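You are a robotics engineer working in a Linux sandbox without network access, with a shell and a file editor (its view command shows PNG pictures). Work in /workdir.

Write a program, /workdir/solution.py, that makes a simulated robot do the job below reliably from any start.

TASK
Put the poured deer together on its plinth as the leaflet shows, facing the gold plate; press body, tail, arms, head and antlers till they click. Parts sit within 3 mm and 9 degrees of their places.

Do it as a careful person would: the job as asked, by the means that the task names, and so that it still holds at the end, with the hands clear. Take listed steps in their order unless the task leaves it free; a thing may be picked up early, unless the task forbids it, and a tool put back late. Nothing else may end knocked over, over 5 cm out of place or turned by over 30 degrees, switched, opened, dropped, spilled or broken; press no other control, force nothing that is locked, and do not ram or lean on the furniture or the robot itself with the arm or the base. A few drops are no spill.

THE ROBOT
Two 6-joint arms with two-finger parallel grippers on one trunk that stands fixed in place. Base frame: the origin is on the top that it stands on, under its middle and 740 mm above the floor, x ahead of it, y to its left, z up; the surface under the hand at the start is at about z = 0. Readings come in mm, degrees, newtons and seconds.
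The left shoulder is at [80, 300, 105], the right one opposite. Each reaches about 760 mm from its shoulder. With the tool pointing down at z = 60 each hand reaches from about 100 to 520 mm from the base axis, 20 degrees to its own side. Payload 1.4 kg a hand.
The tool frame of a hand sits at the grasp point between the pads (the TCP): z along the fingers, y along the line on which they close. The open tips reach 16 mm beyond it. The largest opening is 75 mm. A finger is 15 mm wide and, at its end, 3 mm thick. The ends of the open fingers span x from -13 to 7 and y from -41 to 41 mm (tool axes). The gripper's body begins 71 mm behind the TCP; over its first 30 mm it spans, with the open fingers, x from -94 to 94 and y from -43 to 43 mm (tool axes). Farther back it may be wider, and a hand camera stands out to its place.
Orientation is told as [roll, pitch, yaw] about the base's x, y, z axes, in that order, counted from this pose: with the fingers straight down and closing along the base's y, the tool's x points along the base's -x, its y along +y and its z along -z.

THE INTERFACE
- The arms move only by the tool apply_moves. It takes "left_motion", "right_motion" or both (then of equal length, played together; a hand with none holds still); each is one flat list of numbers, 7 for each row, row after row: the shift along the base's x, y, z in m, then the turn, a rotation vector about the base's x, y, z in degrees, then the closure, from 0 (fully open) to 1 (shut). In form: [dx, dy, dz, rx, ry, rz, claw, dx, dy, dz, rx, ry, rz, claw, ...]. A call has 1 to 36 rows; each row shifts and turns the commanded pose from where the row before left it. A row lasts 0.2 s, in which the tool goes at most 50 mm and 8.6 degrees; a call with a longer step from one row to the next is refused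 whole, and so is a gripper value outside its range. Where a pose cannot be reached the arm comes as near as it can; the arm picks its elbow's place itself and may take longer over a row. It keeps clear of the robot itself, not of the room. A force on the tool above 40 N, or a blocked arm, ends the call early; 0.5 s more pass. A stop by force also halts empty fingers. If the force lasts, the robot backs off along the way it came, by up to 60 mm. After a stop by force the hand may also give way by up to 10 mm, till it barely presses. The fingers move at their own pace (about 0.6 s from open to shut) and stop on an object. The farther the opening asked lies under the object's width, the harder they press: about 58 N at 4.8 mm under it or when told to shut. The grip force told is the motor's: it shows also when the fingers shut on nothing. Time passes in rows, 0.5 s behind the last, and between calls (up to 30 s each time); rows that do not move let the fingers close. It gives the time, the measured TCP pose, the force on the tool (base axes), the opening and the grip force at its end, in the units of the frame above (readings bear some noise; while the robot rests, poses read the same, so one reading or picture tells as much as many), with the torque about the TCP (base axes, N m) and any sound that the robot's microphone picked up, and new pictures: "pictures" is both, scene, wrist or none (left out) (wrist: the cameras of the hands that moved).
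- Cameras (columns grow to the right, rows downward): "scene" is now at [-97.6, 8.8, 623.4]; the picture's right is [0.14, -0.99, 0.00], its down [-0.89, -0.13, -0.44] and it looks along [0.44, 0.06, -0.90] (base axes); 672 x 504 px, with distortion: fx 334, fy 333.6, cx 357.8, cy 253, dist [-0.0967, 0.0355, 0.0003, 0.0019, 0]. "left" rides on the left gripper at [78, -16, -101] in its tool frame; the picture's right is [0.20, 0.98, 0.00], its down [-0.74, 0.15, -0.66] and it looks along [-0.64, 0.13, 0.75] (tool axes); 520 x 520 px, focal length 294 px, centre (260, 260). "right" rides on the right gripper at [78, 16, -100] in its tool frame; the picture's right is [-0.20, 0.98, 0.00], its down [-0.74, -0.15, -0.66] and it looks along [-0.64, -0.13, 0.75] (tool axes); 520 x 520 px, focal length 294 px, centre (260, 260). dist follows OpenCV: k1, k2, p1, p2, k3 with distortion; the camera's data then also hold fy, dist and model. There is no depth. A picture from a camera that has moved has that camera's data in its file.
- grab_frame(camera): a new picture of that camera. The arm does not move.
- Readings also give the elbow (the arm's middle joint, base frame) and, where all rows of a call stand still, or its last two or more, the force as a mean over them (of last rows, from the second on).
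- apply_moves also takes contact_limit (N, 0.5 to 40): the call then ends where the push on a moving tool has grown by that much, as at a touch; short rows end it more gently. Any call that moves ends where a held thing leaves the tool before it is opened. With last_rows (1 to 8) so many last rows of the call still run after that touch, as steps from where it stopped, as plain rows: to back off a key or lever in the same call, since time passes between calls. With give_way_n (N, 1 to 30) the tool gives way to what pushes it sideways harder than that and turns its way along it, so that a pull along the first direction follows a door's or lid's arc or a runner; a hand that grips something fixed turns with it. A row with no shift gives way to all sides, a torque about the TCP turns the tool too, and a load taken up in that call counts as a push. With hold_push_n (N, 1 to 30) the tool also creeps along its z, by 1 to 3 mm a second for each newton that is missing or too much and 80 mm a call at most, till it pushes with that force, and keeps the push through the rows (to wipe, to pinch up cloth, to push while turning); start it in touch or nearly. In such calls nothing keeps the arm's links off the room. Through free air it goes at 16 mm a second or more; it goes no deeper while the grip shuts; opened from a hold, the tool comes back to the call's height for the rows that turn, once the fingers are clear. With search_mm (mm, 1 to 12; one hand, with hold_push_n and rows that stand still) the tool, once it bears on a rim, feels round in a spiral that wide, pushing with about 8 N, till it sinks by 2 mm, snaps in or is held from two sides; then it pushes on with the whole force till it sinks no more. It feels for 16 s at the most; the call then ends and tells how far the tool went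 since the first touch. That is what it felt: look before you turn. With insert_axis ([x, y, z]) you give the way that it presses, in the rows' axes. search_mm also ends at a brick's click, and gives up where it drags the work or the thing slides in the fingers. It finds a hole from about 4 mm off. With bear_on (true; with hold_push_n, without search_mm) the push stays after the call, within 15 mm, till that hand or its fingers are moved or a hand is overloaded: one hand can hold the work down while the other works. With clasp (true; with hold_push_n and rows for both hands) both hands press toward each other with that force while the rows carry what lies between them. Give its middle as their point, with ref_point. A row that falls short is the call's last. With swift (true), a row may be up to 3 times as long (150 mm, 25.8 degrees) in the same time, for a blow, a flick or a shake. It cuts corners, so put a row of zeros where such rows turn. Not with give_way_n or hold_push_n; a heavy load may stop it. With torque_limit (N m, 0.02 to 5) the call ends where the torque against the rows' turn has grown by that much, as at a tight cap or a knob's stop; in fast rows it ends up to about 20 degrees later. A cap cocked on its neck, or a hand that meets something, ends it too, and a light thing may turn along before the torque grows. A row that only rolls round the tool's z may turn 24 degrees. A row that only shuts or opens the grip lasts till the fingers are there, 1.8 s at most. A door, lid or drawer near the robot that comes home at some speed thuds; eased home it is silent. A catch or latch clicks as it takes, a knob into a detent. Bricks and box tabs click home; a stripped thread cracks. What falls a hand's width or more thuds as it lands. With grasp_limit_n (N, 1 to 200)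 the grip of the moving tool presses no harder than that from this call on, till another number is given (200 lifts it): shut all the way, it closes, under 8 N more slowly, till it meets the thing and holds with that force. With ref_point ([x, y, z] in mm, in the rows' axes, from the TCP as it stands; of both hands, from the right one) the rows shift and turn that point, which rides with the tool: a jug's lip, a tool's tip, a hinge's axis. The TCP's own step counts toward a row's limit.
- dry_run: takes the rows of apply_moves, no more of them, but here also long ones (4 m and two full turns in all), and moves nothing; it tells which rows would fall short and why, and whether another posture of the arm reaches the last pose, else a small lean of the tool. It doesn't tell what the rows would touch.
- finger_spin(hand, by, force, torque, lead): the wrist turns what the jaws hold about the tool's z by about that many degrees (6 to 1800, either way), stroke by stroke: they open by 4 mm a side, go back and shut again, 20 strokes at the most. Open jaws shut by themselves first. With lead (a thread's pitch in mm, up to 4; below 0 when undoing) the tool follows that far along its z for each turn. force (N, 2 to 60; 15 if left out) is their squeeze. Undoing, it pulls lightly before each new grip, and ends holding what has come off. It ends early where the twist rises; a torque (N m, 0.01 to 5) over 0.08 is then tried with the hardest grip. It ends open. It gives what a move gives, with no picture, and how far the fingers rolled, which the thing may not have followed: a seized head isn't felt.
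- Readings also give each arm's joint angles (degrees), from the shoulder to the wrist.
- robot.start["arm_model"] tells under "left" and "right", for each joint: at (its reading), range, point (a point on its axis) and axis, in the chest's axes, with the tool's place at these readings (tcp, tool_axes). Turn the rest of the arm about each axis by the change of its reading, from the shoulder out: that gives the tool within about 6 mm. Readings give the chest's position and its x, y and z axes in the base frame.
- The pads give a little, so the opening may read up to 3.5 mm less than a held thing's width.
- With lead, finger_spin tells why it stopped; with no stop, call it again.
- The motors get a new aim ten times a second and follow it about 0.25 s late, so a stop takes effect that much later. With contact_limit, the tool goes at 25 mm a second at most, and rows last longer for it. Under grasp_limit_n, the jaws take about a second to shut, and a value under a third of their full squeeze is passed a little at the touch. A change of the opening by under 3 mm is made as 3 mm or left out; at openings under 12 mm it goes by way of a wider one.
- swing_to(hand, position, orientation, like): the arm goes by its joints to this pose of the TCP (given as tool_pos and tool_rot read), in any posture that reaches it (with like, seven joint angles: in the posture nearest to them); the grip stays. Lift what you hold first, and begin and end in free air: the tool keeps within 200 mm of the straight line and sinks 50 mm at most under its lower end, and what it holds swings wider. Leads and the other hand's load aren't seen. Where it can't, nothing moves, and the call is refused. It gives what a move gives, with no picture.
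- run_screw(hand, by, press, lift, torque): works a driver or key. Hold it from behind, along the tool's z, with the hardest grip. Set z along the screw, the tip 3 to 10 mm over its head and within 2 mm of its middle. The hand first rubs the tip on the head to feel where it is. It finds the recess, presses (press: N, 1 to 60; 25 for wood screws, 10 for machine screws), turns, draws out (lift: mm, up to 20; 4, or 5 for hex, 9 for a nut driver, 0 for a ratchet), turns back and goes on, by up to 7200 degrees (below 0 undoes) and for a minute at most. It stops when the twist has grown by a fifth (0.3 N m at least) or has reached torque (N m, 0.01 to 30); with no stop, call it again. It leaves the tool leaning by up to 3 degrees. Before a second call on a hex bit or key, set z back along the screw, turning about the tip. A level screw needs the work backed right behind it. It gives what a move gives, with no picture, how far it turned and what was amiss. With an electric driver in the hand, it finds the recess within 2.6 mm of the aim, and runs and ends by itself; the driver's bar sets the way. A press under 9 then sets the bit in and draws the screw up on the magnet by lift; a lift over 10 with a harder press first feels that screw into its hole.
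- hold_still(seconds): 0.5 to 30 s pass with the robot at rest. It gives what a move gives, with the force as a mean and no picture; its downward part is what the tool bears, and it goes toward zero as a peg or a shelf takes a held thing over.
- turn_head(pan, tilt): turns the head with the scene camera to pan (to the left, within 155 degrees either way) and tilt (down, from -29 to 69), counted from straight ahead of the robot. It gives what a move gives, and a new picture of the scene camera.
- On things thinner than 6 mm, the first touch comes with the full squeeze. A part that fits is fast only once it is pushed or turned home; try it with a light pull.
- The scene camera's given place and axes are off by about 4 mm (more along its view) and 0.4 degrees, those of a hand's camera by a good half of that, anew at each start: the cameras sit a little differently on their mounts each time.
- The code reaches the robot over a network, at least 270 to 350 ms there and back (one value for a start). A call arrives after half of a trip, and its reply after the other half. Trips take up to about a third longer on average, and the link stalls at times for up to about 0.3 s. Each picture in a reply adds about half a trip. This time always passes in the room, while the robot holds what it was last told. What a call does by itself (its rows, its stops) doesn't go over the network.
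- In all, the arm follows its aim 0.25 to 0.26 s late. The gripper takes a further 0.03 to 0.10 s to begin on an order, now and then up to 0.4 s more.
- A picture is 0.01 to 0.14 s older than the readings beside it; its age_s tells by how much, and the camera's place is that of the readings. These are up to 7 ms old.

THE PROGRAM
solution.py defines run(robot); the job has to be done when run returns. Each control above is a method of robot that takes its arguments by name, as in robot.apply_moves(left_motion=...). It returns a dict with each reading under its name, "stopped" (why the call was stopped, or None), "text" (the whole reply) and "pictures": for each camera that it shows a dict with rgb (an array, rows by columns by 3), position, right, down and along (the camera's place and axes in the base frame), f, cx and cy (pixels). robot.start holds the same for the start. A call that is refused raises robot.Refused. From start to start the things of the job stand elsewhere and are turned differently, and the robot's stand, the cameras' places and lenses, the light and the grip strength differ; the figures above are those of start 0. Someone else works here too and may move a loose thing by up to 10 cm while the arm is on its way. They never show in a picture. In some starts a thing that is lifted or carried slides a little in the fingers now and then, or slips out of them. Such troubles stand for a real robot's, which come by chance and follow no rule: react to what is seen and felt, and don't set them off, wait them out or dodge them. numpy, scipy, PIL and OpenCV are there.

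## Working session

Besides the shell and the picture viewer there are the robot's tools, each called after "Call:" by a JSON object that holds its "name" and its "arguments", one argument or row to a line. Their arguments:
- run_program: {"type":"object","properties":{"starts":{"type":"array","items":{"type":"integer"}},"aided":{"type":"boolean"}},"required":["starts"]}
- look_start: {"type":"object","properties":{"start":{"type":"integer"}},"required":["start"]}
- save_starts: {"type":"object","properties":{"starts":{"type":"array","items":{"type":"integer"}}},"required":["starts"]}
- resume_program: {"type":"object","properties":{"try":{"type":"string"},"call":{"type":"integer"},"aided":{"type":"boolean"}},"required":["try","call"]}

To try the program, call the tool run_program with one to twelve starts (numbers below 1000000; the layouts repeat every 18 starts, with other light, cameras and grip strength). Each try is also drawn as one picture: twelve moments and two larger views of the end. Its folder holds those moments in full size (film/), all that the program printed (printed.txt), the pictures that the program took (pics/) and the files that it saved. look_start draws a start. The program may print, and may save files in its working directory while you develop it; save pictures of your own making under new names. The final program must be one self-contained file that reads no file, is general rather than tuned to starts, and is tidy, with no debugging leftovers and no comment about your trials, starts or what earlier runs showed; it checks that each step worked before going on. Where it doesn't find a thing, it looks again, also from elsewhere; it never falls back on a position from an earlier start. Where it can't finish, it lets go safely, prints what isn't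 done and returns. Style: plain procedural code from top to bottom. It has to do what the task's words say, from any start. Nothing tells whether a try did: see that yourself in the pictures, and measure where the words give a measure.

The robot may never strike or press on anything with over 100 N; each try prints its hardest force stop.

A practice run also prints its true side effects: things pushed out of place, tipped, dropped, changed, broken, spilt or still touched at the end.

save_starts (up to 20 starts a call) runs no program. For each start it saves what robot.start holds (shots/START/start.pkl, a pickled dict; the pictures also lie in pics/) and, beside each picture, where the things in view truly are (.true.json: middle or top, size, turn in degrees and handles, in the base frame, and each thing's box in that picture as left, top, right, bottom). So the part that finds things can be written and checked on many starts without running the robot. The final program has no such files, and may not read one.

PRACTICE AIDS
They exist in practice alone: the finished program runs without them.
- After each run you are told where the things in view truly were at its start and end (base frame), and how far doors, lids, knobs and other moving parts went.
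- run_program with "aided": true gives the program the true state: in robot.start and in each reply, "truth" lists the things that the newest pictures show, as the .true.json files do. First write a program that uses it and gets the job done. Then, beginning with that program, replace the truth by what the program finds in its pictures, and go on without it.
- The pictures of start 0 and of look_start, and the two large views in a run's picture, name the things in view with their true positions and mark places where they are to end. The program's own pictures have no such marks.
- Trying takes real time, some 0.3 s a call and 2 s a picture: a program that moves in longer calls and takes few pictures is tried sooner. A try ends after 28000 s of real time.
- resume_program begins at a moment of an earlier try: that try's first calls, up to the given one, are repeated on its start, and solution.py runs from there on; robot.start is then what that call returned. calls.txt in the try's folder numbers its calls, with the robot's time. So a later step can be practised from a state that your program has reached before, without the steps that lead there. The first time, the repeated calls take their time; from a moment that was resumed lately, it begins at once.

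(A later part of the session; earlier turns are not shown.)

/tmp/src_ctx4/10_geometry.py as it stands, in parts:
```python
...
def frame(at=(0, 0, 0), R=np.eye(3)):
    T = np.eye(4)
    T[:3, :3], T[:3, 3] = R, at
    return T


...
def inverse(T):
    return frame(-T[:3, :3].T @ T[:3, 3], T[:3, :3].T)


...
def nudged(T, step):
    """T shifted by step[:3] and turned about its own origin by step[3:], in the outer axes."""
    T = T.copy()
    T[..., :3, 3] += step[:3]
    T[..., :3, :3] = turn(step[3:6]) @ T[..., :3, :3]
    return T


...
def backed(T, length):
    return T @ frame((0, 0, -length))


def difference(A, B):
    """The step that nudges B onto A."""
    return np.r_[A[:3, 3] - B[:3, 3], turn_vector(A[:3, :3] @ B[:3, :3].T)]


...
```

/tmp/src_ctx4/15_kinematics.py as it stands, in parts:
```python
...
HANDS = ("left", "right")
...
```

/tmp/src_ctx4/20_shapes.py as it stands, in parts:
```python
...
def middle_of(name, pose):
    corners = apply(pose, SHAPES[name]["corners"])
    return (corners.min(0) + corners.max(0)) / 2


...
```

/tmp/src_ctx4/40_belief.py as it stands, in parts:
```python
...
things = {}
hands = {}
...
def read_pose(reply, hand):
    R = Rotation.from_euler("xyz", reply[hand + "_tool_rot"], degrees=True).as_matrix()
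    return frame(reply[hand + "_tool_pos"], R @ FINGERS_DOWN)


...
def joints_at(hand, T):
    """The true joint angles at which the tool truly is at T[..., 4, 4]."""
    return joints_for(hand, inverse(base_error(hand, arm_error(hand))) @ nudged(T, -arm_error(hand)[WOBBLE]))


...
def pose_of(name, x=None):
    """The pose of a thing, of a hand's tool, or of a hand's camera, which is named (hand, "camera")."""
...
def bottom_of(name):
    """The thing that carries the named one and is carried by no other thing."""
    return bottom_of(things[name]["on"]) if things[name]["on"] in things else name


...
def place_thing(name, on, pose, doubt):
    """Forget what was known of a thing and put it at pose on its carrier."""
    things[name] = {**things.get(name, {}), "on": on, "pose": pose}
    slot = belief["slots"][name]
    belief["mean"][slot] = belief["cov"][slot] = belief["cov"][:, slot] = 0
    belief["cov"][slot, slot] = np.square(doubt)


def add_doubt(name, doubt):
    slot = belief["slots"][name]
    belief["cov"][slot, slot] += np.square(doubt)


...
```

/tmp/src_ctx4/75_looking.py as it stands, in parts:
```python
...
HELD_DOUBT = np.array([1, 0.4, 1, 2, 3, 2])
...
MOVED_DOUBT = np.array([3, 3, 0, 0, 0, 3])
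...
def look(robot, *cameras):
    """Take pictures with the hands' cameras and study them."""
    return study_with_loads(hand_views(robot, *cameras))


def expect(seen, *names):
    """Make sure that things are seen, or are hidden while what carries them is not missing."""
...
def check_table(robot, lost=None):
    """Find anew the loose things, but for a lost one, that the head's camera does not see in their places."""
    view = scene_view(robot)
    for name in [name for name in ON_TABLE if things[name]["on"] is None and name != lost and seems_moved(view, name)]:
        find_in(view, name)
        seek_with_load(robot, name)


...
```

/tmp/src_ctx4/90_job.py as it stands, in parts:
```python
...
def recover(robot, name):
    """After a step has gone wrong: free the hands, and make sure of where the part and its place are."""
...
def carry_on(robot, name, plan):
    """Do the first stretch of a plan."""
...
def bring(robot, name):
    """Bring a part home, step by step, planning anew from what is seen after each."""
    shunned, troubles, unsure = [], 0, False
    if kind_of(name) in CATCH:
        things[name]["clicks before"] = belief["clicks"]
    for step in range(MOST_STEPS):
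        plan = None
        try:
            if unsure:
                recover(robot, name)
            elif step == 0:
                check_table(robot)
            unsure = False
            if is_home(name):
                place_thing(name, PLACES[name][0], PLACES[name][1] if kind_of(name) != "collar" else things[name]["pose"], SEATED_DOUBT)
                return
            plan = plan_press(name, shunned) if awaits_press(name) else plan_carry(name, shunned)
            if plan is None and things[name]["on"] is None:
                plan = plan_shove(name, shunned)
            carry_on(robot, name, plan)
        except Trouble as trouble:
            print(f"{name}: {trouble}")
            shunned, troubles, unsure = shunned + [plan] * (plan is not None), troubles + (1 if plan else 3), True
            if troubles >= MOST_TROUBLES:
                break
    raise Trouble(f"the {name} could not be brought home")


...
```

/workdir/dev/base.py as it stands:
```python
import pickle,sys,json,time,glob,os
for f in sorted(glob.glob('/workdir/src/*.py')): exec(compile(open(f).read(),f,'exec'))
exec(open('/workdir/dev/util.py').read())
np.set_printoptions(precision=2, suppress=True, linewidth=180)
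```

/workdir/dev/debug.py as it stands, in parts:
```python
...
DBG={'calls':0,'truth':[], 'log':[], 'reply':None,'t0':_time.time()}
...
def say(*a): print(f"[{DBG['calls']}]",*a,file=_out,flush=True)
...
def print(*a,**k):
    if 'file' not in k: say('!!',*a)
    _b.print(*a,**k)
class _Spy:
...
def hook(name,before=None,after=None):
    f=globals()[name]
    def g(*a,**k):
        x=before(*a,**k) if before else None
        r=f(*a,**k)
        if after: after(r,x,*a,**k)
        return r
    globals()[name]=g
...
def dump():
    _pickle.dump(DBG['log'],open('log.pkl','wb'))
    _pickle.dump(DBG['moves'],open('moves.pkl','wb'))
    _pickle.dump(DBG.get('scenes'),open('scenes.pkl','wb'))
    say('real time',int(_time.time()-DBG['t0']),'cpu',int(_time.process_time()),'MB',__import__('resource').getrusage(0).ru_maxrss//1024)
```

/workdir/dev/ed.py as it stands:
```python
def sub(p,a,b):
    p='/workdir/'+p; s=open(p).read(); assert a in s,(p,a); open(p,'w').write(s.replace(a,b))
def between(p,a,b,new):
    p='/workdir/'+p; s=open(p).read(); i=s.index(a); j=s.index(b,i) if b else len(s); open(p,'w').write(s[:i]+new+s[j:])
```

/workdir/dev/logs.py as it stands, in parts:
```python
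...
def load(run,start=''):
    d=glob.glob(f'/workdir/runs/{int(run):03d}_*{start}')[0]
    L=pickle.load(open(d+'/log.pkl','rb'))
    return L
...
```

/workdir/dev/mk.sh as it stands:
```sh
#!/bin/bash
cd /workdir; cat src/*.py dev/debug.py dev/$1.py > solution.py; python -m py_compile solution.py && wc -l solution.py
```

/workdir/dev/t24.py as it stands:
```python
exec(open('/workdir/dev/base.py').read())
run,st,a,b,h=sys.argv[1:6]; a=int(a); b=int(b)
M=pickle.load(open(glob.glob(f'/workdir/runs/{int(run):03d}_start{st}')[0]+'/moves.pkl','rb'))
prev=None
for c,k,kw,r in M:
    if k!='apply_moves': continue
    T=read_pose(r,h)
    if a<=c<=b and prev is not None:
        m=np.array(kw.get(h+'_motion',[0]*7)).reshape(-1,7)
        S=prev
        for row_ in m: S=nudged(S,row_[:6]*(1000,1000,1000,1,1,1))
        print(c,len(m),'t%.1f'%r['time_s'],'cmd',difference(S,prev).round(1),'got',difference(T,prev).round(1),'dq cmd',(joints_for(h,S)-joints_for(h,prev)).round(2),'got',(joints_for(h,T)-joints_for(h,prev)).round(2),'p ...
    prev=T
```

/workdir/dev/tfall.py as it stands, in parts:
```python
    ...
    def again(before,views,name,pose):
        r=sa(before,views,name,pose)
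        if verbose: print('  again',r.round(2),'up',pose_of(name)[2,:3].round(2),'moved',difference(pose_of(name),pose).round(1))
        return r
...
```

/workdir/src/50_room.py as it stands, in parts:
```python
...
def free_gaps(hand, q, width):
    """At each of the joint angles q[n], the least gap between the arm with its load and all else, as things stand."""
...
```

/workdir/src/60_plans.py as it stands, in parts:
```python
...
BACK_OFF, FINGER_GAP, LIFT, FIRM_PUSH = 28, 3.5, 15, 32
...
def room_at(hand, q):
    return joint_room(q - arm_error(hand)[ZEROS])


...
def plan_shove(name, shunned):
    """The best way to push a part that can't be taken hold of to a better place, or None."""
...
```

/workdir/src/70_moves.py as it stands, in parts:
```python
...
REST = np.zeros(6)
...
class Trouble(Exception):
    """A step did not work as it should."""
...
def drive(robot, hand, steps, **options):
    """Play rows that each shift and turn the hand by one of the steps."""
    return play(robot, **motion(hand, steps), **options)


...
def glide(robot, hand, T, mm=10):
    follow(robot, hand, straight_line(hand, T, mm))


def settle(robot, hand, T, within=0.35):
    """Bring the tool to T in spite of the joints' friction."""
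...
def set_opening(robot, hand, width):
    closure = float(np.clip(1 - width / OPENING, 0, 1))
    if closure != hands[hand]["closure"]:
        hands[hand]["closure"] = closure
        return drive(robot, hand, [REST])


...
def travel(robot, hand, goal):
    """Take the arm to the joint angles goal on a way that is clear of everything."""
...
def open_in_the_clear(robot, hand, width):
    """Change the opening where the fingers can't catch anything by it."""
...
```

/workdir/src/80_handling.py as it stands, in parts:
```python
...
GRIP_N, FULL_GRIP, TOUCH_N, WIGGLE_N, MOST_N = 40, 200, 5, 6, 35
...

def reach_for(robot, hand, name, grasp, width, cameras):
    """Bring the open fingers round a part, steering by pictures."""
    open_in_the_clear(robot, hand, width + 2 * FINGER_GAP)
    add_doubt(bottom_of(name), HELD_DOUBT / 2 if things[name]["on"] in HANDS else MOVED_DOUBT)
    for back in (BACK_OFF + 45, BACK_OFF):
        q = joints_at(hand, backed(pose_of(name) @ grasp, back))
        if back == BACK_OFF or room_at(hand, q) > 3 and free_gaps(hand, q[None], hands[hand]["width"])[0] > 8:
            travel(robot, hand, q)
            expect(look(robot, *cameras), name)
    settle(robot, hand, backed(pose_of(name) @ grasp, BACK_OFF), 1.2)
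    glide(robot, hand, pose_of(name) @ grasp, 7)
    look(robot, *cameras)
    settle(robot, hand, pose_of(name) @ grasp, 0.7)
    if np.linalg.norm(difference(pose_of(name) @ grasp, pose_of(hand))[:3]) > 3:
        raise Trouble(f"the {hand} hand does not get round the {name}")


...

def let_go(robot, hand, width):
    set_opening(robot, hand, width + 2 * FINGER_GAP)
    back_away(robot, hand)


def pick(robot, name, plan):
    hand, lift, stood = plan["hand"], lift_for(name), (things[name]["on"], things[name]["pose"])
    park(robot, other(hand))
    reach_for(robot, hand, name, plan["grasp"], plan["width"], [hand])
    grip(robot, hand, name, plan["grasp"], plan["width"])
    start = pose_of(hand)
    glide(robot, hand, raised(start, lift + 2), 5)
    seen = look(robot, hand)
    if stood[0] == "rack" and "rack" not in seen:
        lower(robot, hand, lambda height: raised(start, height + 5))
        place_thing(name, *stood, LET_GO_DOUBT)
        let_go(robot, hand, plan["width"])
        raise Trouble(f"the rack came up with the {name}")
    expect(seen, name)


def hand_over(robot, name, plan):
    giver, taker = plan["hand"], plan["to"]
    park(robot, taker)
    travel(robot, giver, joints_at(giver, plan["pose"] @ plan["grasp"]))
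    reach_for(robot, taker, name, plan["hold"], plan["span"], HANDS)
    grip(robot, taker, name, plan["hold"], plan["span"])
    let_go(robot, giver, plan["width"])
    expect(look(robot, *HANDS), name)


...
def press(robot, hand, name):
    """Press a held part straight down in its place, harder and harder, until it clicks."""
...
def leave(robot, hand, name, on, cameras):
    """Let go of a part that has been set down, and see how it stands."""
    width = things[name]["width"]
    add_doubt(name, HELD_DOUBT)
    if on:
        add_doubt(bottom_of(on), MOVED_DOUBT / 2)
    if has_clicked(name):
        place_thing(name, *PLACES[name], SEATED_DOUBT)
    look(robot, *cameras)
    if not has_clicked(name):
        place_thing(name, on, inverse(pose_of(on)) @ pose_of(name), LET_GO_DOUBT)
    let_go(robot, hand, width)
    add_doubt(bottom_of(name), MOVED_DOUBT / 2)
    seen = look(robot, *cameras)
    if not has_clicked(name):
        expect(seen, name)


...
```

```bash
cd /workdir; export OMP_NUM_THREADS=1 OPENBLAS_NUM_THREADS=1; python dev/t24.py 31 117 404 413 right; python dev/t24.py 31 121 448 456 left; cat > dev/t25.py <<'E'
exec(open('/workdir/dev/base.py').read())
rows=[]
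for d in sorted(glob.glob('/workdir/runs/%s_start*'%sys.argv[1])):
    M=pickle.load(open(d+'/moves.pkl','rb'))
    for h in HANDS:
        prev=None; pm=None
        for c,k,kw,r in M:
            if k!='apply_moves': continue
            T=read_pose(r,h)
            m=np.array(kw.get(h+'_motion',[0]*7)).reshape(-1,7)
            if prev is not None and h+'_motion' in kw and not m[:,:6].any() and pm is not None and pm[:,:6].any():
                kind='grip' if 'grasp_limit_n' in kw else 'pic' if 'pictures' in kw else 'open'
                rows.append((kind,len(pm),np.linalg.norm(pm[:,:3].sum(0))*1000,np.linalg.norm(difference(T,prev)[:3])))
            prev=T; pm=m
for kind in ('grip','pic','open'):
    for lo,hi in ((0,4),(4,40),(40,1e9)):
        x=np.array([r[3] for r in rows if r[0]==kind and lo<=r[2]<hi])
        if len(x): print(kind,lo,hi,len(x),np.percentile(x,[50,80,90,97,100]))
E
python dev/t25.py 031
```

```text
404 1 t1051.4 cmd [ 0.6 -2.9 -0.4 -0.2  0.1  0.2] got [ 0.  -2.5 -3.3 -0.5  0.3  0.4] dq cmd [-0.28 -0.27  0.5  -0.08 -0.12 -0.49] got [-0.19  0.06  0.52 -0.18 -0.09 -0.62]  0.2
405 1 t1052.5 cmd [ 0.6 -0.4  2.9  0.3 -0.1 -0.2] got [ 0.3 -0.7  1.3  0.2  0.1 -0.4] dq cmd [-0.09 -0.33 -0.02  0.1  -0.03  0.13] got [-0.13 -0.15 -0.03  0.21 -0.13  0.31]  0.2
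406 4 t1054.4 cmd [ 11.1   2.  -24.1   0.1  -0.3   0.2] got [ 11.7   2.4 -19.9   0.2  -0.6   0.4] dq cmd [-0.87  2.39  1.53 -4.45 -0.16 -1.08] got [-0.87  2.14  1.07 -4.09 -0.09 -1.3 ]  0.2
407 1 t1055.5 cmd [0. 0. 0. 0. 0. 0.] got [-0.1  0.   0.1  0.   0.   0. ] dq cmd [0. 0. 0. 0. 0. 0.] got [ 0.01 -0.02  0.01  0.01  0.    0.01] pic 0.2
408 1 t1057.5 cmd [-0.3 -0.5 -4.3 -0.2  0.3 -0.2] got [-0.6 -0.9 -5.9 -0.3  0.4 -0.3] dq cmd [-0.02  0.32  0.35 -0.31 -0.03  0.22] got [-0.02  0.44  0.45 -0.32 -0.03  0.26]  0.2
409 1 t1058.6 cmd [ 0.3  0.4  1.6  0.2 -0.1  0. ] got [ 0.8  0.7 -1.   0.3 -0.   0.1] dq cmd [ 0.   -0.12 -0.1   0.01 -0.01 -0.04] got [-0.09  0.02  0.26 -0.58 -0.2  -0.13]  0.2
410 1 t1059.7 cmd [-0.4 -0.2  2.1 -0.1 -0.1 -0. ] got [ 0.4 -1.3  0.2 -0.1  0.  -0. ] dq cmd [ 0.07 -0.11 -0.29  0.47  0.15  0.07] got [-0.13 -0.12  0.14  0.05 -0.01 -0.1 ]  0.2
411 1 t1060.8 cmd [-0.7  0.8  1.9 -0.  -0.1 -0. ] got [-0.6  0.5  1.9 -0.1  0.2  0. ] dq cmd [ 0.17 -0.02 -0.4   0.43  0.16  0.15] got [ 0.07  0.17 -0.79  0.83 -0.05  0.05]  0.2
412 1 t1062.6 cmd [0. 0. 0. 0. 0. 0.] got [ 0.5  0.9  2.5  0.2 -0.4 -0.2] dq cmd [0. 0. 0. 0. 0. 0.] got [ 0.08 -0.22 -0.08 -0.05  0.2   0.21]  1.0
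413 1 t1063.7 cmd [0. 0. 0. 0. 0. 0.] got [ 0.   0.  -0.1  0.   0.  -0.1] dq cmd [0. 0. 0. 0. 0. 0.] got [ 0.01  0.01 -0.    0.02  0.03  0.11]  0.2
448 2 t1085.7 cmd [-0.  -0.1  5.6 -0.7 -0.   0.2] got [-0.2  0.3  4.1 -0.6  0.3 -0.1] dq cmd [-0.1  -0.53 -0.28  0.3  -0.3   0.2 ] got [-0.23 -0.47 -0.13  0.24 -0.72 -0.05]  0.72
449 4 t1087.3 cmd [ 13.4  -4.2 -22.8  -0.   -0.4   0.3] got [ 14.3  -3.7 -17.2  -0.6  -0.4   0.8] dq cmd [-0.92  2.71  0.8  -3.99 -0.   -0.76] got [-1.11  2.3   0.3  -3.41 -0.15 -0.29]  0.72
450 1 t1088.3 cmd [0. 0. 0. 0. 0. 0.] got [0.  0.  0.1 0.  0.  0. ] dq cmd [0. 0. 0. 0. 0. 0.] got [ 0.    0.   -0.02  0.02  0.    0.  ] pic 0.72
451 2 t1090.0 cmd [-1.  -0.8 -5.9  0.6  0.  -0.5] got [-0.2 -1.2 -7.7  0.6  0.1 -0.4] dq cmd [ 0.22  0.48  0.43 -0.56  0.17 -0.39] got [ 0.17  0.81  0.28 -0.64  0.14 -0.39]  0.72
452 1 t1091.2 cmd [-0.8  0.4  1.8 -0.1 -0.1 -0. ] got [-1.7  0.2 -0.6  0.  -0.2 -0.4] dq cmd [ 0.06 -0.32  0.16  0.08  0.03 -0.  ] got [ 0.18 -0.51  1.05 -0.74  0.07 -0.34]  0.72
453 1 t1092.2 cmd [ 0.7  0.1  1.9 -0.1  0.1  0.3] got [0.7 0.8 3.8 0.  0.2 0.5] dq cmd [-0.1   0.15 -0.71  0.65 -0.03  0.27] got [-0.13  0.19 -1.25  1.34  0.03  0.41]  0.72
454 1 t1093.2 cmd [ 0.2 -0.5 -1.1 -0.1 -0.  -0.1] got [-0.2 -0.4 -0.8  0.1 -0.  -0. ] dq cmd [ 0.   -0.    0.29 -0.42 -0.06 -0.06] got [ 0.06  0.12 -0.04 -0.03  0.06 -0.01]  0.72
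455 1 t1094.8 cmd [0. 0. 0. 0. 0. 0.] got [-0.7 -0.9  3.  -0.6 -0.3 -0.1] dq cmd [0. 0. 0. 0. 0. 0.] got [ 0.09 -0.66  0.61 -0.58 -0.09  0.03]  1.0
456 1 t1096.0 cmd [0. 0. 0. 0. 0. 0.] got [-0.1 -0.1 -0.2  0.   0.   0. ] dq cmd [0. 0. 0. 0. 0. 0.] got [ 0.02  0.01  0.03 -0.03  0.01  0.02]  0.72
grip 0 4 170 [0.73 1.13 1.52 2.69 5.76]
grip 4 40 5 [1.04 1.16 1.16 1.16 1.16]
pic 0 4 164 [0.1  0.36 0.64 1.05 3.45]
pic 4 40 643 [0.14 0.45 0.71 1.02 1.73]
pic 40 1000000000.0 884 [0.14 0.43 0.64 1.03 3.24]
open 4 40 4 [0.75 1.33 1.54 1.68 1.75]
open 40 1000000000.0 29 [1.07 1.66 1.78 2.   2.22]
```

```bash
cd /workdir; cat /tmp/sim2.txt | cut -c1-260; sed -n 200,451p src/75_looking.py
```

```text
4 10 file (1)L14>16|sele (0)L0>0|bo (1)L0>0|ta (1)R0>0|orar (10)R7>L>9|grar (12)L6>R>20^ pL9(3)|co (2)L7>7|he (1)R23>22|goan (2)R29>30|blan (16)R0>L>R>30 63
        def dislike(options):
            return from_above(elevation)(options) + sum(4 * np.maximum(options @ ray - 0.6, 0) for ray in rays)

        point = middle_of(name, pose_of(name))
        riders = [thing for thing in things if bottom_of(thing) == bottom_of(name)]
        view = view_of(robot, point, {"rack": 270, "plinth": 200}.get(name, 165), dislike, riders)
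        if view is None:
            return
        rays.append(unit(point - view["pose"][:3, 3]))
        yield view


def confirm(robot, name):
    """Tells whether a thing is about where it is believed to be."""
    for view in close_views(robot, name, (35, 35)):
        add_doubt(bottom_of(name), MOVED_DOUBT)
        if seen_well(study({view["hand"]: view}), name):
            return True
    return False


def inspect_on_table(robot, name):
    """Look closely at where a thing is believed to be, until two views agree on how it lies. Tells whether they do."""
    for count, view in enumerate(close_views(robot, name, (55,) * 4)):
        before = pose_of(name)
        if not find_in(view, name):
            if count > 0:
                break
        elif seen_well(study_both_ways({view["hand"]: view}, name), name) and lie_alike(name, before, pose_of(name)):
            return True
    return False


def inspect_in_rack(robot, name):
    """Look from several sides until one post, and one way round in it, clearly fits a part best. Tells whether one does."""
    posts = free_posts(name)
    totals = np.zeros(len(posts))
    for count, view in enumerate(close_views(robot, name, (50, 45, 35, 55))):
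        views = {view["hand"]: view}
        study(views, [thing for thing in things if thing != name and bottom_of(thing) == "rack"] + [view["hand"]])
        before = copy_of_belief()
        for number, post in enumerate(posts):
            place_thing(name, "rack", post, POST_DOUBT)
            totals[number] += max(share_of(study(views, [name]), name) - 0.5, 0)
            return_to(before)
        if totals.max() > 0:
            place_thing(name, "rack", posts[totals.argmax()], POST_DOUBT)
            study(views, [name])
        if count > 0 and totals.max() > 0.55 and totals.max() - np.sort(totals)[-2] > 0.3:
            return True
    return False


def inspect(robot, name):
    return inspect_in_rack(robot, name) if things[name]["on"] == "rack" else inspect_on_table(robot, name)


def study_again(before, views, name, pose):
    """Return to an earlier belief, put a part at pose, and study pictures taken since.

    Gives the share of the part's outline that is met in each, and the part's pose before each camera.
    """
    return_to(before)
    place_thing(name, None, pose, FALLEN_DOUBT)
    shares, poses = [], []
    for view in views:
        for hand in HANDS:
            hands[hand].update(view["arms"][hand])
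        shares.append(share_of(study({view["hand"]: view}), name) or 0.35)
        poses.append(inverse(pose_of((view["hand"], "camera"))) @ pose_of(name))
    return np.array(shares), poses


def sockets_for(name):
    """Pairs of a carrier and a pose on it in which a part could stick: its own place, and the rack's free posts."""
    own = [(PLACES[name][0], raised(PLACES[name][1], CATCH.get(kind_of(name), 0)))] if name in PLACES else []
    return own + [("rack", post) for post in (free_posts(name) if kind_of(name) in PEGGED else ())]


def settle_on_pose(before, views, name):
    """Put a fallen part as it fits the pictures best. Gives how well it fits, and its lead over other ways of lying."""
    guesses, trials = sightings_in_space(views, name, middle_of(name, pose_of(name))), []
    middle = middle_of(name, guesses[0][1])
    guesses += [(1.12, pose_of(on) @ pose) for on, pose in sockets_for(name) if np.linalg.norm(middle_of(name, pose_of(on) @ pose) - middle) < 12]
    for merit, pose in guesses:
        shares, poses = study_again(before, views, name, pose)
        buried = max(-apply(pose_of(name), SHAPES[name]["corners"])[:, 2].min() - 3, 0)
        trials.append((merit + shares.mean() - buried / 30, pose_of(name), shares, poses, copy_of_belief()))
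    score, pose, shares, poses, after = max(trials, key=lambda trial: trial[0])
    return_to(after)
    lead = score - max([0] + [trial[0] for trial in trials if not lie_alike(name, pose, trial[1])])
    if name == "collar":
        vote = sum(map(bore_vote, views, poses))
        things[name]["pose"], lead = pose @ (COLLAR_OVER if vote > 0 else np.eye(4)), min(lead, abs(vote) / 8)
    return np.sort(shares)[1:].mean(), lead


def inspect_fallen(robot, name, clue):
    """Look from several sides at where a part may have fallen, until one pose alone fits the pictures. Tells whether one does.

    The clue is the picture that suggests the place, if there is one.
    """
    before, views, fit, middle = copy_of_belief(), [], 0, middle_of(name, pose_of(name))
    points = resting_points(name, middle)
    score = -np.linalg.norm(points - middle, axis=1) / 500
    if clue:
        score += colour_shares({**clue, "evidence": evidence_for(clue, name)}, name, points, 10)

    def move_to_likeliest():
        near = (score > score.max() - 0.1) & (np.linalg.norm(points - points[score.argmax()], axis=1) < 25)
        things[name]["pose"][:3, 3] += points[near].mean(0) - middle_of(name, pose_of(name))

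    move_to_likeliest()
    for view in close_views(robot, name, (55, 45, 30, 50, 25, 40, 25, 50)):
        view["evidence"] = evidence_for(view, name)
        view["shares"] = colour_shares(view, name, points, 2)
        views.append(view)
        score += view["shares"]
        if not fit:
            move_to_likeliest()
        showing = [view for view in views if view["shares"][score.argmax()] > 0.3]
        if len(views) > 2 * len(showing) + 1:
            return False
        if len(showing) > 2 and showing[-1] is view:
            fit, lead = settle_on_pose(before, showing, name)
            if fit < 0.45 or fit > 0.9 - 0.05 * len(showing) and (lead > 0.08 or len(showing) > 5):
                break
    if fit > 0.62:
        lodge(name)
    return fit > 0.62


def lodge(name):
    """Note it if a part has fallen into its place or into a post of the rack; else note how it lies."""
    pose = pose_of(name)
    for on, socket in sockets_for(name):
        if np.linalg.norm(difference(pose, pose_of(on) @ socket) * (1, 1, 1, 0.3, 0.3, 0.3)) < 6 if on == "rack" else sits_in_place(name):
            place_thing(name, on, inverse(pose_of(on)) @ pose, HELD_DOUBT)
            things[name]["fallen"] = False
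            return
    if apply(pose, SHAPES[name]["corners"])[:, 2].min() < 3:
        things[name]["lay"] = pose[2, :3]


def clues(robot, name):
    """Poses on the table near which a loose thing may be, the likeliest first, each with the picture that suggests it."""
    last = pose_of(name) if has_fallen(name) else None
    park(robot, *[hand for hand in HANDS if not held_by(hand)])
    view = scene_view(robot)
    yield from [(pose, view) for merit, pose in sightings(view, name)[:3] if merit > (0 if has_fallen(name) else LEAST_MERIT / 3)]
    if has_fallen(name):
        yield last, None
    elif name in PLACES and backdrop or name in IN_RACK:
        return
    for x, y in SWEEP:
        view = view_of(robot, np.array([x, y, 0.0]), 280, from_above(65), [name])
        yield from [(pose, view) for merit, pose in (sightings(view, name)[:2] if view else ()) if merit > LEAST_MERIT]


def seek(robot, name):
    """Find a loose thing: where it was last seen, then with the head's camera, then with the hands' all over the table."""
    if name in things and not has_fallen(name):
        if inspect(robot, name):
            return
        if things[name]["on"] == "rack" and not confirm(robot, "rack"):
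            seek(robot, "rack")
            if inspect(robot, name):
                return
    last, tried = things.get(name, {}).copy(), []
    for pose, view in clues(robot, name):
        if all(np.linalg.norm(pose[:3, 3] - earlier) > 30 for earlier in tried):
            tried.append(pose[:3, 3].copy())
            place_thing(name, None, pose, table_doubt(name, pose, 10))
            if inspect_fallen(robot, name, view) if has_fallen(name) else inspect(robot, name):
                return
    place_thing(name, last.get("on"), last.get("pose", standing(*SWEEP[0])), FALLEN_DOUBT)
    if name not in PLACES or has_fallen(name):
        raise Trouble(f"the {name} is nowhere to be seen")
    mark_fallen(name)
    seek(robot, name)


def seek_with_load(robot, name):
    seek(robot, name)
    for part in [part for part in things if name == "rack" == things[part]["on"]]:
        seek(robot, part)


def seems_moved(view, name):
    """Tells whether a picture shows the bare table where a thing should be, or the thing clearly better a little way off."""
    evidence, pose = evidence_for(view, name), pose_of(name)
    gain, area, _ = colour_fit(view, evidence, name, pose, 7)
    near = [seen for merit, seen in (sightings(view, name) if gain < 0.25 * area else ())
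            if merit > LEAST_MERIT and 20 < np.linalg.norm((seen - pose)[:3, 3]) < 130]
    return -np.inf < gain < max([0] + [colour_fit(view, evidence, name, seen, 1)[0] for seen in near]) - 0.15 * area


def check_table(robot, lost=None):
    """Find anew the loose things, but for a lost one, that the head's camera does not see in their places."""
    view = scene_view(robot)
    for name in [name for name in ON_TABLE if things[name]["on"] is None and name != lost and seems_moved(view, name)]:
        find_in(view, name)
        seek_with_load(robot, name)


def link_arms(robot):
    """Let both hands' cameras see one thing at the same time, which tells how the arms stand to each other."""
    for name in ("plinth", "head", "body"):
        seek(robot, name)
        for hand in HANDS:
            def dislike(rays):
                return from_above(45)(rays) + 3 * SIDE[hand] * rays[:, 1]

            q = viewing_joints(hand, middle_of(name, pose_of(name)), 220, dislike, [name])
            if q is not None and route(hand, q) is not None:
                travel(robot, hand, q)
        views, before = hand_views(robot, *HANDS), copy_of_belief()
        if find_in(views["left"], name, 15) and len(take_in(views, [name])) == 2:
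            return
        return_to(before)


def survey(robot):
    """Find all the things, first from afar and then from close by."""
    start_belief(robot.start)
    backdrop.clear()
    take_in({hand: make_view(robot.start["pictures"][hand]) for hand in HANDS}, HANDS)
    view = make_view(robot.start["pictures"]["scene"])
    for parked in (False, True):
        place_thing("leaflet", None, sighting_of_leaflet(view)[1], np.zeros(6))
        for name in ON_TABLE:
            find_in(view, name)
        for name in IN_RACK if "rack" in things else ():
            place_thing(name, "rack", likeliest_post(view, name), POST_DOUBT)
        if not parked:
            park(robot, *HANDS)
            things.clear()
            view = scene_view(robot)
    link_arms(robot)
    for name in sorted(ON_TABLE, key=lambda name: pose_of(name)[1, 3] if name in things else np.inf):
        seek(robot, name)
    park(robot, *HANDS)
    view = scene_view(robot)
    for name in IN_RACK:
        things.pop(name, None)
    for name in IN_RACK:
        place_thing(name, "rack", likeliest_post(view, name), POST_DOUBT)
    for name in IN_RACK:
        seek(robot, name)
    park(robot, *HANDS)
    view = scene_view(robot)
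    backdrop.update(rgb=view["rgb"], open=cv2.erode(open_pixels(view, pieces_without("leaflet")), np.ones((9, 9), np.uint8)))
```

```bash
cd /workdir; export OMP_NUM_THREADS=1 OPENBLAS_NUM_THREADS=1; python - <<'E'
exec(open('/workdir/dev/ed.py').read())
between('src/70_moves.py','def settle(','def set_opening(','''def settle(robot, hand, T, within):
    """Bring the tool to T in spite of the joints' friction, asking less and less where they stick and slip."""
    for attempt in range(12):
        miss = difference(T, pose_of(hand))
        if np.linalg.norm(miss * (1, 1, 0.5, 0.5, 0.5, 0.3)) < within * max(attempt / 3, 1):
            break
        glide(robot, hand, nudged(pose_of(hand), max(1 - attempt / 10, 0.6) * miss), 5)


''')
E
grep -n "def between" -A8 dev/ed.py; grep -n "def settle(" -A14 src/70_moves.py; grep -n "settle(" src/*.py
```

```text
3:def between(p,a,b,new):
4-    p='/workdir/'+p; s=open(p).read(); i=s.index(a); j=s.index(b,i) if b else len(s); open(p,'w').write(s[:i]+new+s[j:])
101:def settle(robot, hand, T, within):
102-    """Bring the tool to T in spite of the joints' friction, asking less and less where they stick and slip."""
103-    for attempt in range(12):
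104-        miss = difference(T, pose_of(hand))
105-        if np.linalg.norm(miss * (1, 1, 0.5, 0.5, 0.5, 0.3)) < within * max(attempt / 3, 1):
106-            break
107-        glide(robot, hand, nudged(pose_of(hand), max(1 - attempt / 10, 0.6) * miss), 5)
108-
109-
110-def set_opening(robot, hand, width):
111-    closure = float(np.clip(1 - width / OPENING, 0, 1))
112-    if closure != hands[hand]["closure"]:
113-        hands[hand]["closure"] = closure
114-        return drive(robot, hand, [REST])
115-
src/70_moves.py:101:def settle(robot, hand, T, within):
src/80_handling.py:20:    settle(robot, hand, backed(pose_of(name) @ grasp, BACK_OFF), 1.2)
src/80_handling.py:23:    settle(robot, hand, pose_of(name) @ grasp, 0.7)
src/80_handling.py:154:            settle(robot, hand, aside @ goal(level + 3), 0.6)
```

```bash
cd /workdir; export OMP_NUM_THREADS=1 OPENBLAS_NUM_THREADS=1; python - <<'E'
exec(open('/workdir/dev/ed.py').read())
between('src/80_handling.py','def reach_for(','def let_go(','''def line_up(robot, hand, name, grasp, cameras):
    """Correct the pose of the open fingers round a part."""
    look(robot, *cameras)
    settle(robot, hand, pose_of(name) @ grasp, 0.7)
    if np.linalg.norm(difference(pose_of(name) @ grasp, pose_of(hand))[:3]) > 3:
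        raise Trouble(f"the {hand} hand does not get round the {name}")


def reach_for(robot, hand, name, grasp, width, cameras):
    """Bring the open fingers round a part, steering by pictures."""
    open_in_the_clear(robot, hand, width + 2 * FINGER_GAP)
    add_doubt(bottom_of(name), HELD_DOUBT / 2 if things[name]["on"] in HANDS else MOVED_DOUBT)
    for back in (BACK_OFF + 45, BACK_OFF):
        q = joints_at(hand, backed(pose_of(name) @ grasp, back))
        if back == BACK_OFF or room_at(hand, q) > 3 and free_gaps(hand, q[None], hands[hand]["width"])[0] > 8:
            travel(robot, hand, q)
            expect(look(robot, *cameras), name)
    settle(robot, hand, backed(pose_of(name) @ grasp, BACK_OFF), 1.2)
    glide(robot, hand, pose_of(name) @ grasp, 7)
    line_up(robot, hand, name, grasp, cameras)


def grip(robot, hand, name, grasp, width):
    """Shut the fingers on a part. Tells whether they feel the width that it has there; else they open again."""
    pose = inverse(pose_of(hand)) @ pose_of(name)
    hands[hand]["closure"] = 1.0
    drive(robot, hand, [REST], grasp_limit_n=GRIP_N)
    if not max(width - 5.5, 2) < hands[hand]["width"] < width + 1.7:
        set_opening(robot, hand, max(width, hands[hand]["width"]) + 2 * FINGER_GAP)
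        return False
    place_thing(name, hand, frame((0, -(pose @ grasp)[1, 3], 0)) @ pose, HELD_DOUBT)
    things[name].update(width=width, fallen=False)
    return True


def take_hold(robot, hand, name, grasp, width, cameras):
    """Reach for a part and grip it, a second time where the hand has crept off as the fingers shut."""
    reach_for(robot, hand, name, grasp, width, cameras)
    aimed = pose_of(hand)
    if grip(robot, hand, name, grasp, width):
        return
    if np.linalg.norm(difference(aimed, pose_of(hand))[:3]) > 1.5:
        add_doubt(name if things[name]["on"] in HANDS else bottom_of(name), MOVED_DOUBT / 2)
        line_up(robot, hand, name, grasp, cameras)
        if grip(robot, hand, name, grasp, width):
            return
    raise Trouble(f"the fingers missed the {name}")


''')
sub('src/80_handling.py','''    reach_for(robot, hand, name, plan["grasp"], plan["width"], [hand])
    grip(robot, hand, name, plan["grasp"], plan["width"])
    start = pose_of(hand)''','''    take_hold(robot, hand, name, plan["grasp"], plan["width"], [hand])
    start = pose_of(hand)''')
sub('src/80_handling.py','''    reach_for(robot, taker, name, plan["hold"], plan["span"], HANDS)
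    grip(robot, taker, name, plan["hold"], plan["span"])
''','''    take_hold(robot, taker, name, plan["hold"], plan["span"], HANDS)
''')
sub('src/80_handling.py','''    reach_for(robot, hand, name, plan["grasp"], plan["width"], [hand])
    grip(robot, hand, name, plan["grasp"], plan["width"])
    press(''','''    take_hold(robot, hand, name, plan["grasp"], plan["width"], [hand])
    press(''')
E
grep -n "def bottom_of" -A8 src/*.py; grep -n "def add_doubt" -A10 src/*.py;  cat /tmp/sim2.txt | cut -c1-260
```

```text
src/40_belief.py:93:def bottom_of(name):
src/40_belief.py-94-    """The thing that carries the named one and is carried by no other thing."""
src/40_belief.py-95-    return bottom_of(things[name]["on"]) if things[name]["on"] in things else name
src/40_belief.py-96-
src/40_belief.py-97-
src/40_belief.py-98-def slots_of(name):
src/40_belief.py-99-    if name is None:
src/40_belief.py-100-        return np.zeros(0, int)
src/40_belief.py-101-    if name in HANDS or isinstance(name, tuple):
src/40_belief.py:131:def add_doubt(name, doubt):
src/40_belief.py-132-    slot = belief["slots"][name]
src/40_belief.py-133-    belief["cov"][slot, slot] += np.square(doubt)
src/40_belief.py-134-
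src/40_belief.py-135-
src/40_belief.py-136-def fade_wobble(hand):
src/40_belief.py-137-    """What the model of the arm leaves unexplained changes as the arm moves on."""
src/40_belief.py-138-    step = difference(hands[hand]["read"], hands[hand]["looked"])
src/40_belief.py-139-    kept = 0.97 * np.exp(-np.linalg.norm(step * (1, 1, 1, 3, 3, 3)) / 150)
src/40_belief.py-140-    slot = hands[hand]["slot"][WOBBLE]
src/40_belief.py-141-    belief["mean"][slot] *= kept
4 10 file (1)L14>16|sele (0)L0>0|bo (1)L0>0|ta (1)R0>0|orar (10)R7>L>9|grar (12)L6>R>20^ pL9(3)|co (2)L7>7|he (1)R23>22|goan (2)R29>30|blan (16)R0>L>R>30 63
```

```bash
cd /workdir; export OMP_NUM_THREADS=1 OPENBLAS_NUM_THREADS=1; python - <<'E'
exec(open('/workdir/dev/ed.py').read())
sub('src/80_handling.py','add_doubt(name if things[name]["on"] in HANDS else bottom_of(name), MOVED_DOUBT / 2)','add_doubt(bottom_of(name), MOVED_DOUBT / 2)')
sub('src/90_job.py','''    shunned, troubles, unsure = [], 0, False
''','''    shunned, troubles, in_a_row = [], 0, 0
''')
sub('src/90_job.py','''            if unsure:
                recover(robot, name)
            elif step == 0:
                check_table(robot)
            unsure = False
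''','''            if in_a_row:
                recover(robot, name)
            elif step == 0:
                check_table(robot)
''')
sub('src/90_job.py','''            if plan is None and things[name]["on"] is None:
                plan = plan_shove(name, shunned)
            carry_on(robot, name, plan)
        except Trouble as trouble:
            print(f"{name}: {trouble}")
            shunned, troubles, unsure = shunned + [plan] * (plan is not None), troubles + (1 if plan else 3), True
''','''            if things[name]["on"] is None and (plan is None or in_a_row % 4 == 3):
                plan = plan_shove(name, shunned) or plan
            carry_on(robot, name, plan)
            in_a_row = 0
        except Trouble as trouble:
            print(f"{name}: {trouble}")
            shunned, troubles, in_a_row = shunned + [plan] * (plan is not None), troubles + (1 if plan else 3), in_a_row + 1
''')
E
cat dev/drop.py; ps aux | grep sim.py | head -3; cat /tmp/sim2.txt | cut -c1-260
```

```text
_run=run
_rng=None; _dropped=set(); _follow=follow
DROP=['first leg','body','tail','orange arm','collar','head','gold antler','blue antler']
def follow(robot,hand,q):
    name=held_by(hand)
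    if name in DROP and name not in _dropped and len(q)>=10 and _tb.extract_stack()[-2].name=='travel':
        _dropped.add(name); n=_rng.integers(3,len(q))
        _follow(robot,hand,q[:n]); say('DROP',name,'from',pose_of(name)[:3,3],'up',pose_of(name)[2,:3])
        hands[hand]['closure']=float(1-(things[name]['width']+8)/75); drive(robot,hand,[REST]*4)
        hands[hand]['closure']=1.0; drive(robot,hand,[REST]*4)
        raise Trouble('forced drop')
    return _follow(robot,hand,q)
def run(robot):
    global _rng
    _rng=np.random.default_rng(int(abs(robot.start['left_tool_pos'][2]*10+robot.start['right_tool_pos'][2]*1000)))
    DROP[:]=[n for n in ['first leg','body','tail','orange arm','green arm','collar','head','gold antler','blue antler'] if _rng.uniform()<{'first leg':0.1,'body':0.15,'tail':0.35,'collar':0.7,'head':0.6}.get(n,0.4)]; say('will drop',DROP)
    try: _run(_Spy(robot))
    except Exception: say(_tb.format_exc()); raise
    finally: dump()
agent    27911  0.0  0.0   4320  2660 ?        S    23:09   0:00 grep sim.py
4 10 file (1)L14>16|sele (0)L0>0|bo (1)L0>0|ta (1)R0>0|orar (10)R7>L>9|grar (12)L6>R>20^ pL9(3)|co (2)L7>7|he (1)R23>22|goan (2)R29>30|blan (16)R0>L>R>30 63
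```

```bash
cd /workdir; cat > dev/shove.py <<'E'
_run=run
_shoved=set(); _pc=plan_carry
def plan_carry(name,shunned):
    if name in ('second leg','body','orange arm','collar','head') and name not in _shoved and things[name]['on'] is None:
        _shoved.add(name); return None
    return _pc(name,shunned)
hook('shove',lambda robot,name,plan:middle_of(name,pose_of(name)),lambda r,x,robot,name,plan:say('shoved',name,x,middle_of(name,pose_of(name)),DBG['reply']['stopped']))
def run(robot):
    try: _run(_Spy(robot))
    except Exception: say(_tb.format_exc()); raise
    finally: dump()
E
dev/mk.sh shove; sleep 420; cat /tmp/sim2.txt | cut -c1-260
```

```text
2927 solution.py
4 10 file (1)L14>16|sele (0)L0>0|bo (1)L0>0|ta (1)R0>0|orar (10)R7>L>9|grar (12)L6>R>20^ pL9(3)|co (2)L7>7|he (1)R23>22|goan (2)R29>30|blan (16)R0>L>R>30 63
10 10 file (0)L0>1|sele (0)L0>1|bo (4)R29>30|ta (11)R0>r0 (3)L19>19|orar (10)R16>L>10|grar (17)R6>L>29^ pL0(6)|co (2)L7>6|he (0)L15>15|goan[84s] (24)R0>L>t7 (10)R20>L>29|blan (16)R59>L>58^ pL30(1) 167
12 7 file (0)L0>1|sele (0)L0>0|bo (1)L14>16|ta (0)R0>0|orar (10)L16>R>10|grar (10)R6>L>9|co (7)R22>21^|he (2)L9>10|goan (1)R19>20|blan (10)R9>r10 (2)L39>41 45
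0 7 file (1)R29>30|sele (0)L0>0|bo (1)R14>15|ta (1)R0>1|orar (10)L7>R>9|grar (10)R19>L>9|co (3)R14>15|he (5)L23>21|goan (1)R19>21|blan (4)L50>48 32
1 12 file (0)L0>1|sele (0)L0>0|bo (2)L14>13|ta (11)R14>r13 (2)L29>30|orar (12)R7>L>10|grar (10)R6>L>7|co (2)L7>7|he (2)L9>12|goan (15)L50>R>73|blan (10)R9>r10 (1)L19>19 69
2 17->8 [ 38.   0. -22.] 11s file (0)L0>1|sele (0)L0>0|bo (2)L14>14|ta (10)R0>r1 (2)R29>28|orar (10)R7>L>8|grar (10)R16>84^ pL0(3)|co (5)L14>14|he (5)L0>t1 (0)L9>11|goan (15)R9>r9 (6)L50>50^ pL19(1)|blan (18)R50[43s]>L>t21 (8)R5>L>21 124
```

Call:
{"name": "run_program", "arguments": {
  "starts": [130,136,124,125],
  "aided": true
}}

```text
start 130: the program ran to its end; ended at 2363 s after 729 calls; force stops 0; side effects: none; picture: runs/033_start130/film.png
truly, at the start (base frame, mm): figure plinth middle [297.0, 70.0, 32.0], turned -147.0 degrees; deer leg middle [205.0, 260.0, 18.0], turned -176.0 degrees; deer leg middle [297.0, 230.0, 18.0], turned 80.0 degrees; bell collar middle [158.0, -118.0, 6.0], turned -125.0 degrees; deer body middle [128.0, 47.0, 37.0], turned 87.0 degrees; deer head middle [125.0, 178.0, 23.0], turned -167.0 degrees; deer tail middle [323.0, -149.0, 51.0], turned -72.0 degrees; deer arm middle [394.0, -333.0, 10.0], turned -81.0 degrees; antler middle [299.0, -113.0, 61.0], turned -162.0 degrees; deer arm middle [425.0, 74.0, 10.0], turned -63.0 degrees; antler middle [338.0, -233.0, 61.0], turned 18.0 degrees; figure parts rack middle [319.0, -150.0, 22.0], turned -72.0 degrees; deer leaflet middle [582.0, 111.0, 133.0], turned -90.0 degrees
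truly, at the end (base frame, mm): figure plinth middle [297.0, 71.0, 32.0], turned -146.0 degrees; deer leg middle [311.0, 80.0, 32.0], turned 38.0 degrees; deer leg middle [283.0, 61.0, 32.0], turned -161.0 degrees; bell collar middle [294.0, 74.0, 106.0], turned -146.0 degrees; deer body middle [300.0, 67.0, 87.0], turned -146.0 degrees; deer head middle [295.0, 74.0, 135.0], turned -146.0 degrees; deer tail middle [316.0, 42.0, 74.0], turned -147.0 degrees; deer arm middle [267.0, 51.0, 89.0], turned -146.0 degrees; antler middle [280.0, 59.0, 176.0], turned -145.0 degrees; deer arm middle [327.0, 91.0, 89.0], turned -146.0 degrees; antler middle [314.0, 82.0, 176.0], turned -145.0 degrees
second leg: the second leg had to be pushed to where it can be taken hold of
body: the body had to be pushed to where it can be taken hold of
orange arm: the orange arm had to be pushed to where it can be taken hold of
collar: the collar had to be pushed to where it can be taken hold of
head: the head had to be pushed to where it can be taken hold of
head: the fingers missed the head
head: the fingers missed the head
head: the head had to be pushed to where it can be taken hold of
The deer is put together.

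start 136: the program ran to its end; ended at 1820 s after 586 calls; force stops 0; side effects: none; picture: runs/033_start136/film.png
truly, at the start (base frame, mm): figure plinth middle [204.0, 52.0, 32.0], turned 159.0 degrees; deer leg middle [384.0, 314.0, 18.0], turned -72.0 degrees; deer leg middle [423.0, 70.0, 18.0], turned 2.0 degrees; bell collar middle [227.0, -96.0, 6.0], turned -111.0 degrees; deer body middle [138.0, 209.0, 37.0], turned -167.0 degrees; deer head middle [448.0, 387.0, 23.0], turned -174.0 degrees; deer tail middle [348.0, -203.0, 51.0], turned -63.0 degrees; deer arm middle [319.0, 152.0, 10.0], turned -133.0 degrees; antler middle [319.0, -171.0, 61.0], turned -153.0 degrees; deer arm middle [228.0, -257.0, 10.0], turned 168.0 degrees; antler middle [376.0, -284.0, 61.0], turned 27.0 degrees; figure parts rack middle [345.0, -205.0, 22.0], turned -63.0 degrees; deer leaflet middle [576.0, 33.0, 133.0], turned -96.0 degrees
truly, at the end (base frame, mm): figure plinth middle [204.0, 52.0, 32.0], turned 159.0 degrees; deer leg middle [220.0, 47.0, 32.0], turned -16.0 degrees; deer leg middle [188.0, 59.0, 32.0], turned -151.0 degrees; bell collar middle [174.0, -114.0, 6.0], turned -111.0 degrees; deer body middle [202.0, 48.0, 87.0], turned 159.0 degrees; deer head middle [448.0, 387.0, 23.0], turned -174.0 degrees; deer tail middle [191.0, 21.0, 74.0], turned 158.0 degrees; deer arm middle [170.0, 66.0, 89.0], turned 158.0 degrees; antler middle [319.0, -171.0, 61.0], turned -153.0 degrees; deer arm middle [237.0, 39.0, 89.0], turned 158.0 degrees; antler middle [375.0, -283.0, 61.0], turned 27.0 degrees; figure parts rack middle [344.0, -205.0, 22.0], turned -63.0 degrees; deer leaflet middle [576.0, 33.0, 133.0], turned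 -96.0 degrees
second leg: the second leg had to be pushed to where it can be taken hold of
body: the body had to be pushed to where it can be taken hold of
orange arm: the orange arm had to be pushed to where it can be taken hold of
collar: the collar had to be pushed to where it can be taken hold of
collar: the plinth is nowhere to be seen
collar: the plinth is nowhere to be seen
collar: no clear way for the right arm
collar: no clear way for the right arm
collar: no clear way for the right arm
Stopping: the collar could not be brought home.
The hands could not be cleared: no clear way for the right arm.
Not done: collar, head, gold antler, blue antler.

start 124: the program ran to its end; ended at 2051 s after 658 calls; force stops 0; side effects: none; picture: runs/033_start124/film.png
truly, at the start (base frame, mm): figure plinth middle [394.0, 94.0, 32.0], turned -90.0 degrees; deer leg middle [188.0, 263.0, 18.0], turned 22.0 degrees; deer leg middle [392.0, 335.0, 18.0], turned 98.0 degrees; bell collar middle [429.0, -28.0, 6.0], turned -48.0 degrees; deer body middle [381.0, 202.0, 37.0], turned -2.0 degrees; deer head middle [454.0, 451.0, 23.0], turned 99.0 degrees; deer tail middle [287.0, -172.0, 51.0], turned -79.0 degrees; deer arm middle [288.0, 213.0, 10.0], turned 149.0 degrees; antler middle [268.0, -133.0, 61.0], turned -169.0 degrees; deer arm middle [225.0, 115.0, 10.0], turned -4.0 degrees; antler middle [292.0, -256.0, 61.0], turned 11.0 degrees; figure parts rack middle [283.0, -173.0, 22.0], turned -79.0 degrees; deer leaflet middle [625.0, 50.0, 133.0], turned -97.0 degrees
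truly, at the end (base frame, mm): figure plinth middle [395.0, 92.0, 32.0], turned -92.0 degrees; deer leg middle [394.0, 75.0, 32.0], turned -125.0 degrees; deer leg middle [395.0, 109.0, 32.0], turned -127.0 degrees; bell collar middle [391.0, 92.0, 106.0], turned -90.0 degrees; deer body middle [400.0, 92.0, 87.0], turned -91.0 degrees; deer head middle [391.0, 92.0, 135.0], turned -90.0 degrees; deer tail middle [429.0, 91.0, 74.0], turned -89.0 degrees; deer arm middle [394.0, 56.0, 89.0], turned -92.0 degrees; antler middle [395.0, 73.0, 176.0], turned -89.0 degrees; deer arm middle [396.0, 128.0, 89.0], turned -91.0 degrees; antler middle [395.0, 114.0, 175.0], turned -91.0 degrees; figure parts rack middle [283.0, -173.0, 22.0], turned -78.0 degrees
second leg: the second leg had to be pushed to where it can be taken hold of
body: the body had to be pushed to where it can be taken hold of
orange arm: the orange arm had to be pushed to where it can be taken hold of
collar: the collar had to be pushed to where it can be taken hold of
head: the head had to be pushed to where it can be taken hold of
The deer is put together.

start 125: the program ran to its end; ended at 2231 s after 773 calls; force stops 0; side effects: none; picture: runs/033_start125/film.png
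truly, at the start (base frame, mm): figure plinth middle [429.0, 180.0, 32.0], turned -72.0 degrees; deer leg middle [463.0, 8.0, 18.0], turned -48.0 degrees; deer leg middle [235.0, 170.0, 18.0], turned -52.0 degrees; bell collar middle [313.0, 127.0, 6.0], turned -91.0 degrees; deer body middle [251.0, 268.0, 37.0], turned -44.0 degrees; deer head middle [484.0, 442.0, 23.0], turned 140.0 degrees; deer tail middle [333.0, -129.0, 51.0], turned -91.0 degrees; deer arm middle [229.0, -82.0, 10.0], turned 14.0 degrees; antler middle [323.0, -87.0, 61.0], turned 179.0 degrees; deer arm middle [242.0, 67.0, 10.0], turned -151.0 degrees; antler middle [320.0, -213.0, 61.0], turned -1.0 degrees; figure parts rack middle [329.0, -129.0, 22.0], turned -91.0 degrees; deer leaflet middle [645.0, 125.0, 133.0], turned -84.0 degrees
truly, at the end (base frame, mm): figure plinth middle [431.0, 182.0, 32.0], turned -75.0 degrees; deer leg middle [435.0, 165.0, 32.0], turned -127.0 degrees; deer leg middle [426.0, 198.0, 32.0], turned 98.0 degrees; bell collar middle [426.0, 180.0, 106.0], turned -75.0 degrees; deer body middle [435.0, 183.0, 87.0], turned -75.0 degrees; deer head middle [426.0, 181.0, 136.0], turned -74.0 degrees; deer tail middle [464.0, 190.0, 74.0], turned -77.0 degrees; deer arm middle [439.0, 147.0, 89.0], turned -77.0 degrees; antler middle [435.0, 164.0, 177.0], turned -75.0 degrees; deer arm middle [421.0, 216.0, 89.0], turned -75.0 degrees; antler middle [424.0, 203.0, 175.0], turned -74.0 degrees
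second leg: the second leg had to be pushed to where it can be taken hold of
second leg: the second leg has slipped out of the left hand
body: the body had to be pushed to where it can be taken hold of
orange arm: the orange arm had to be pushed to where it can be taken hold of
orange arm: the orange arm does not click
orange arm: the orange arm does not click
collar: the collar had to be pushed to where it can be taken hold of
head: the head had to be pushed to where it can be taken hold of
The deer is put together.
```

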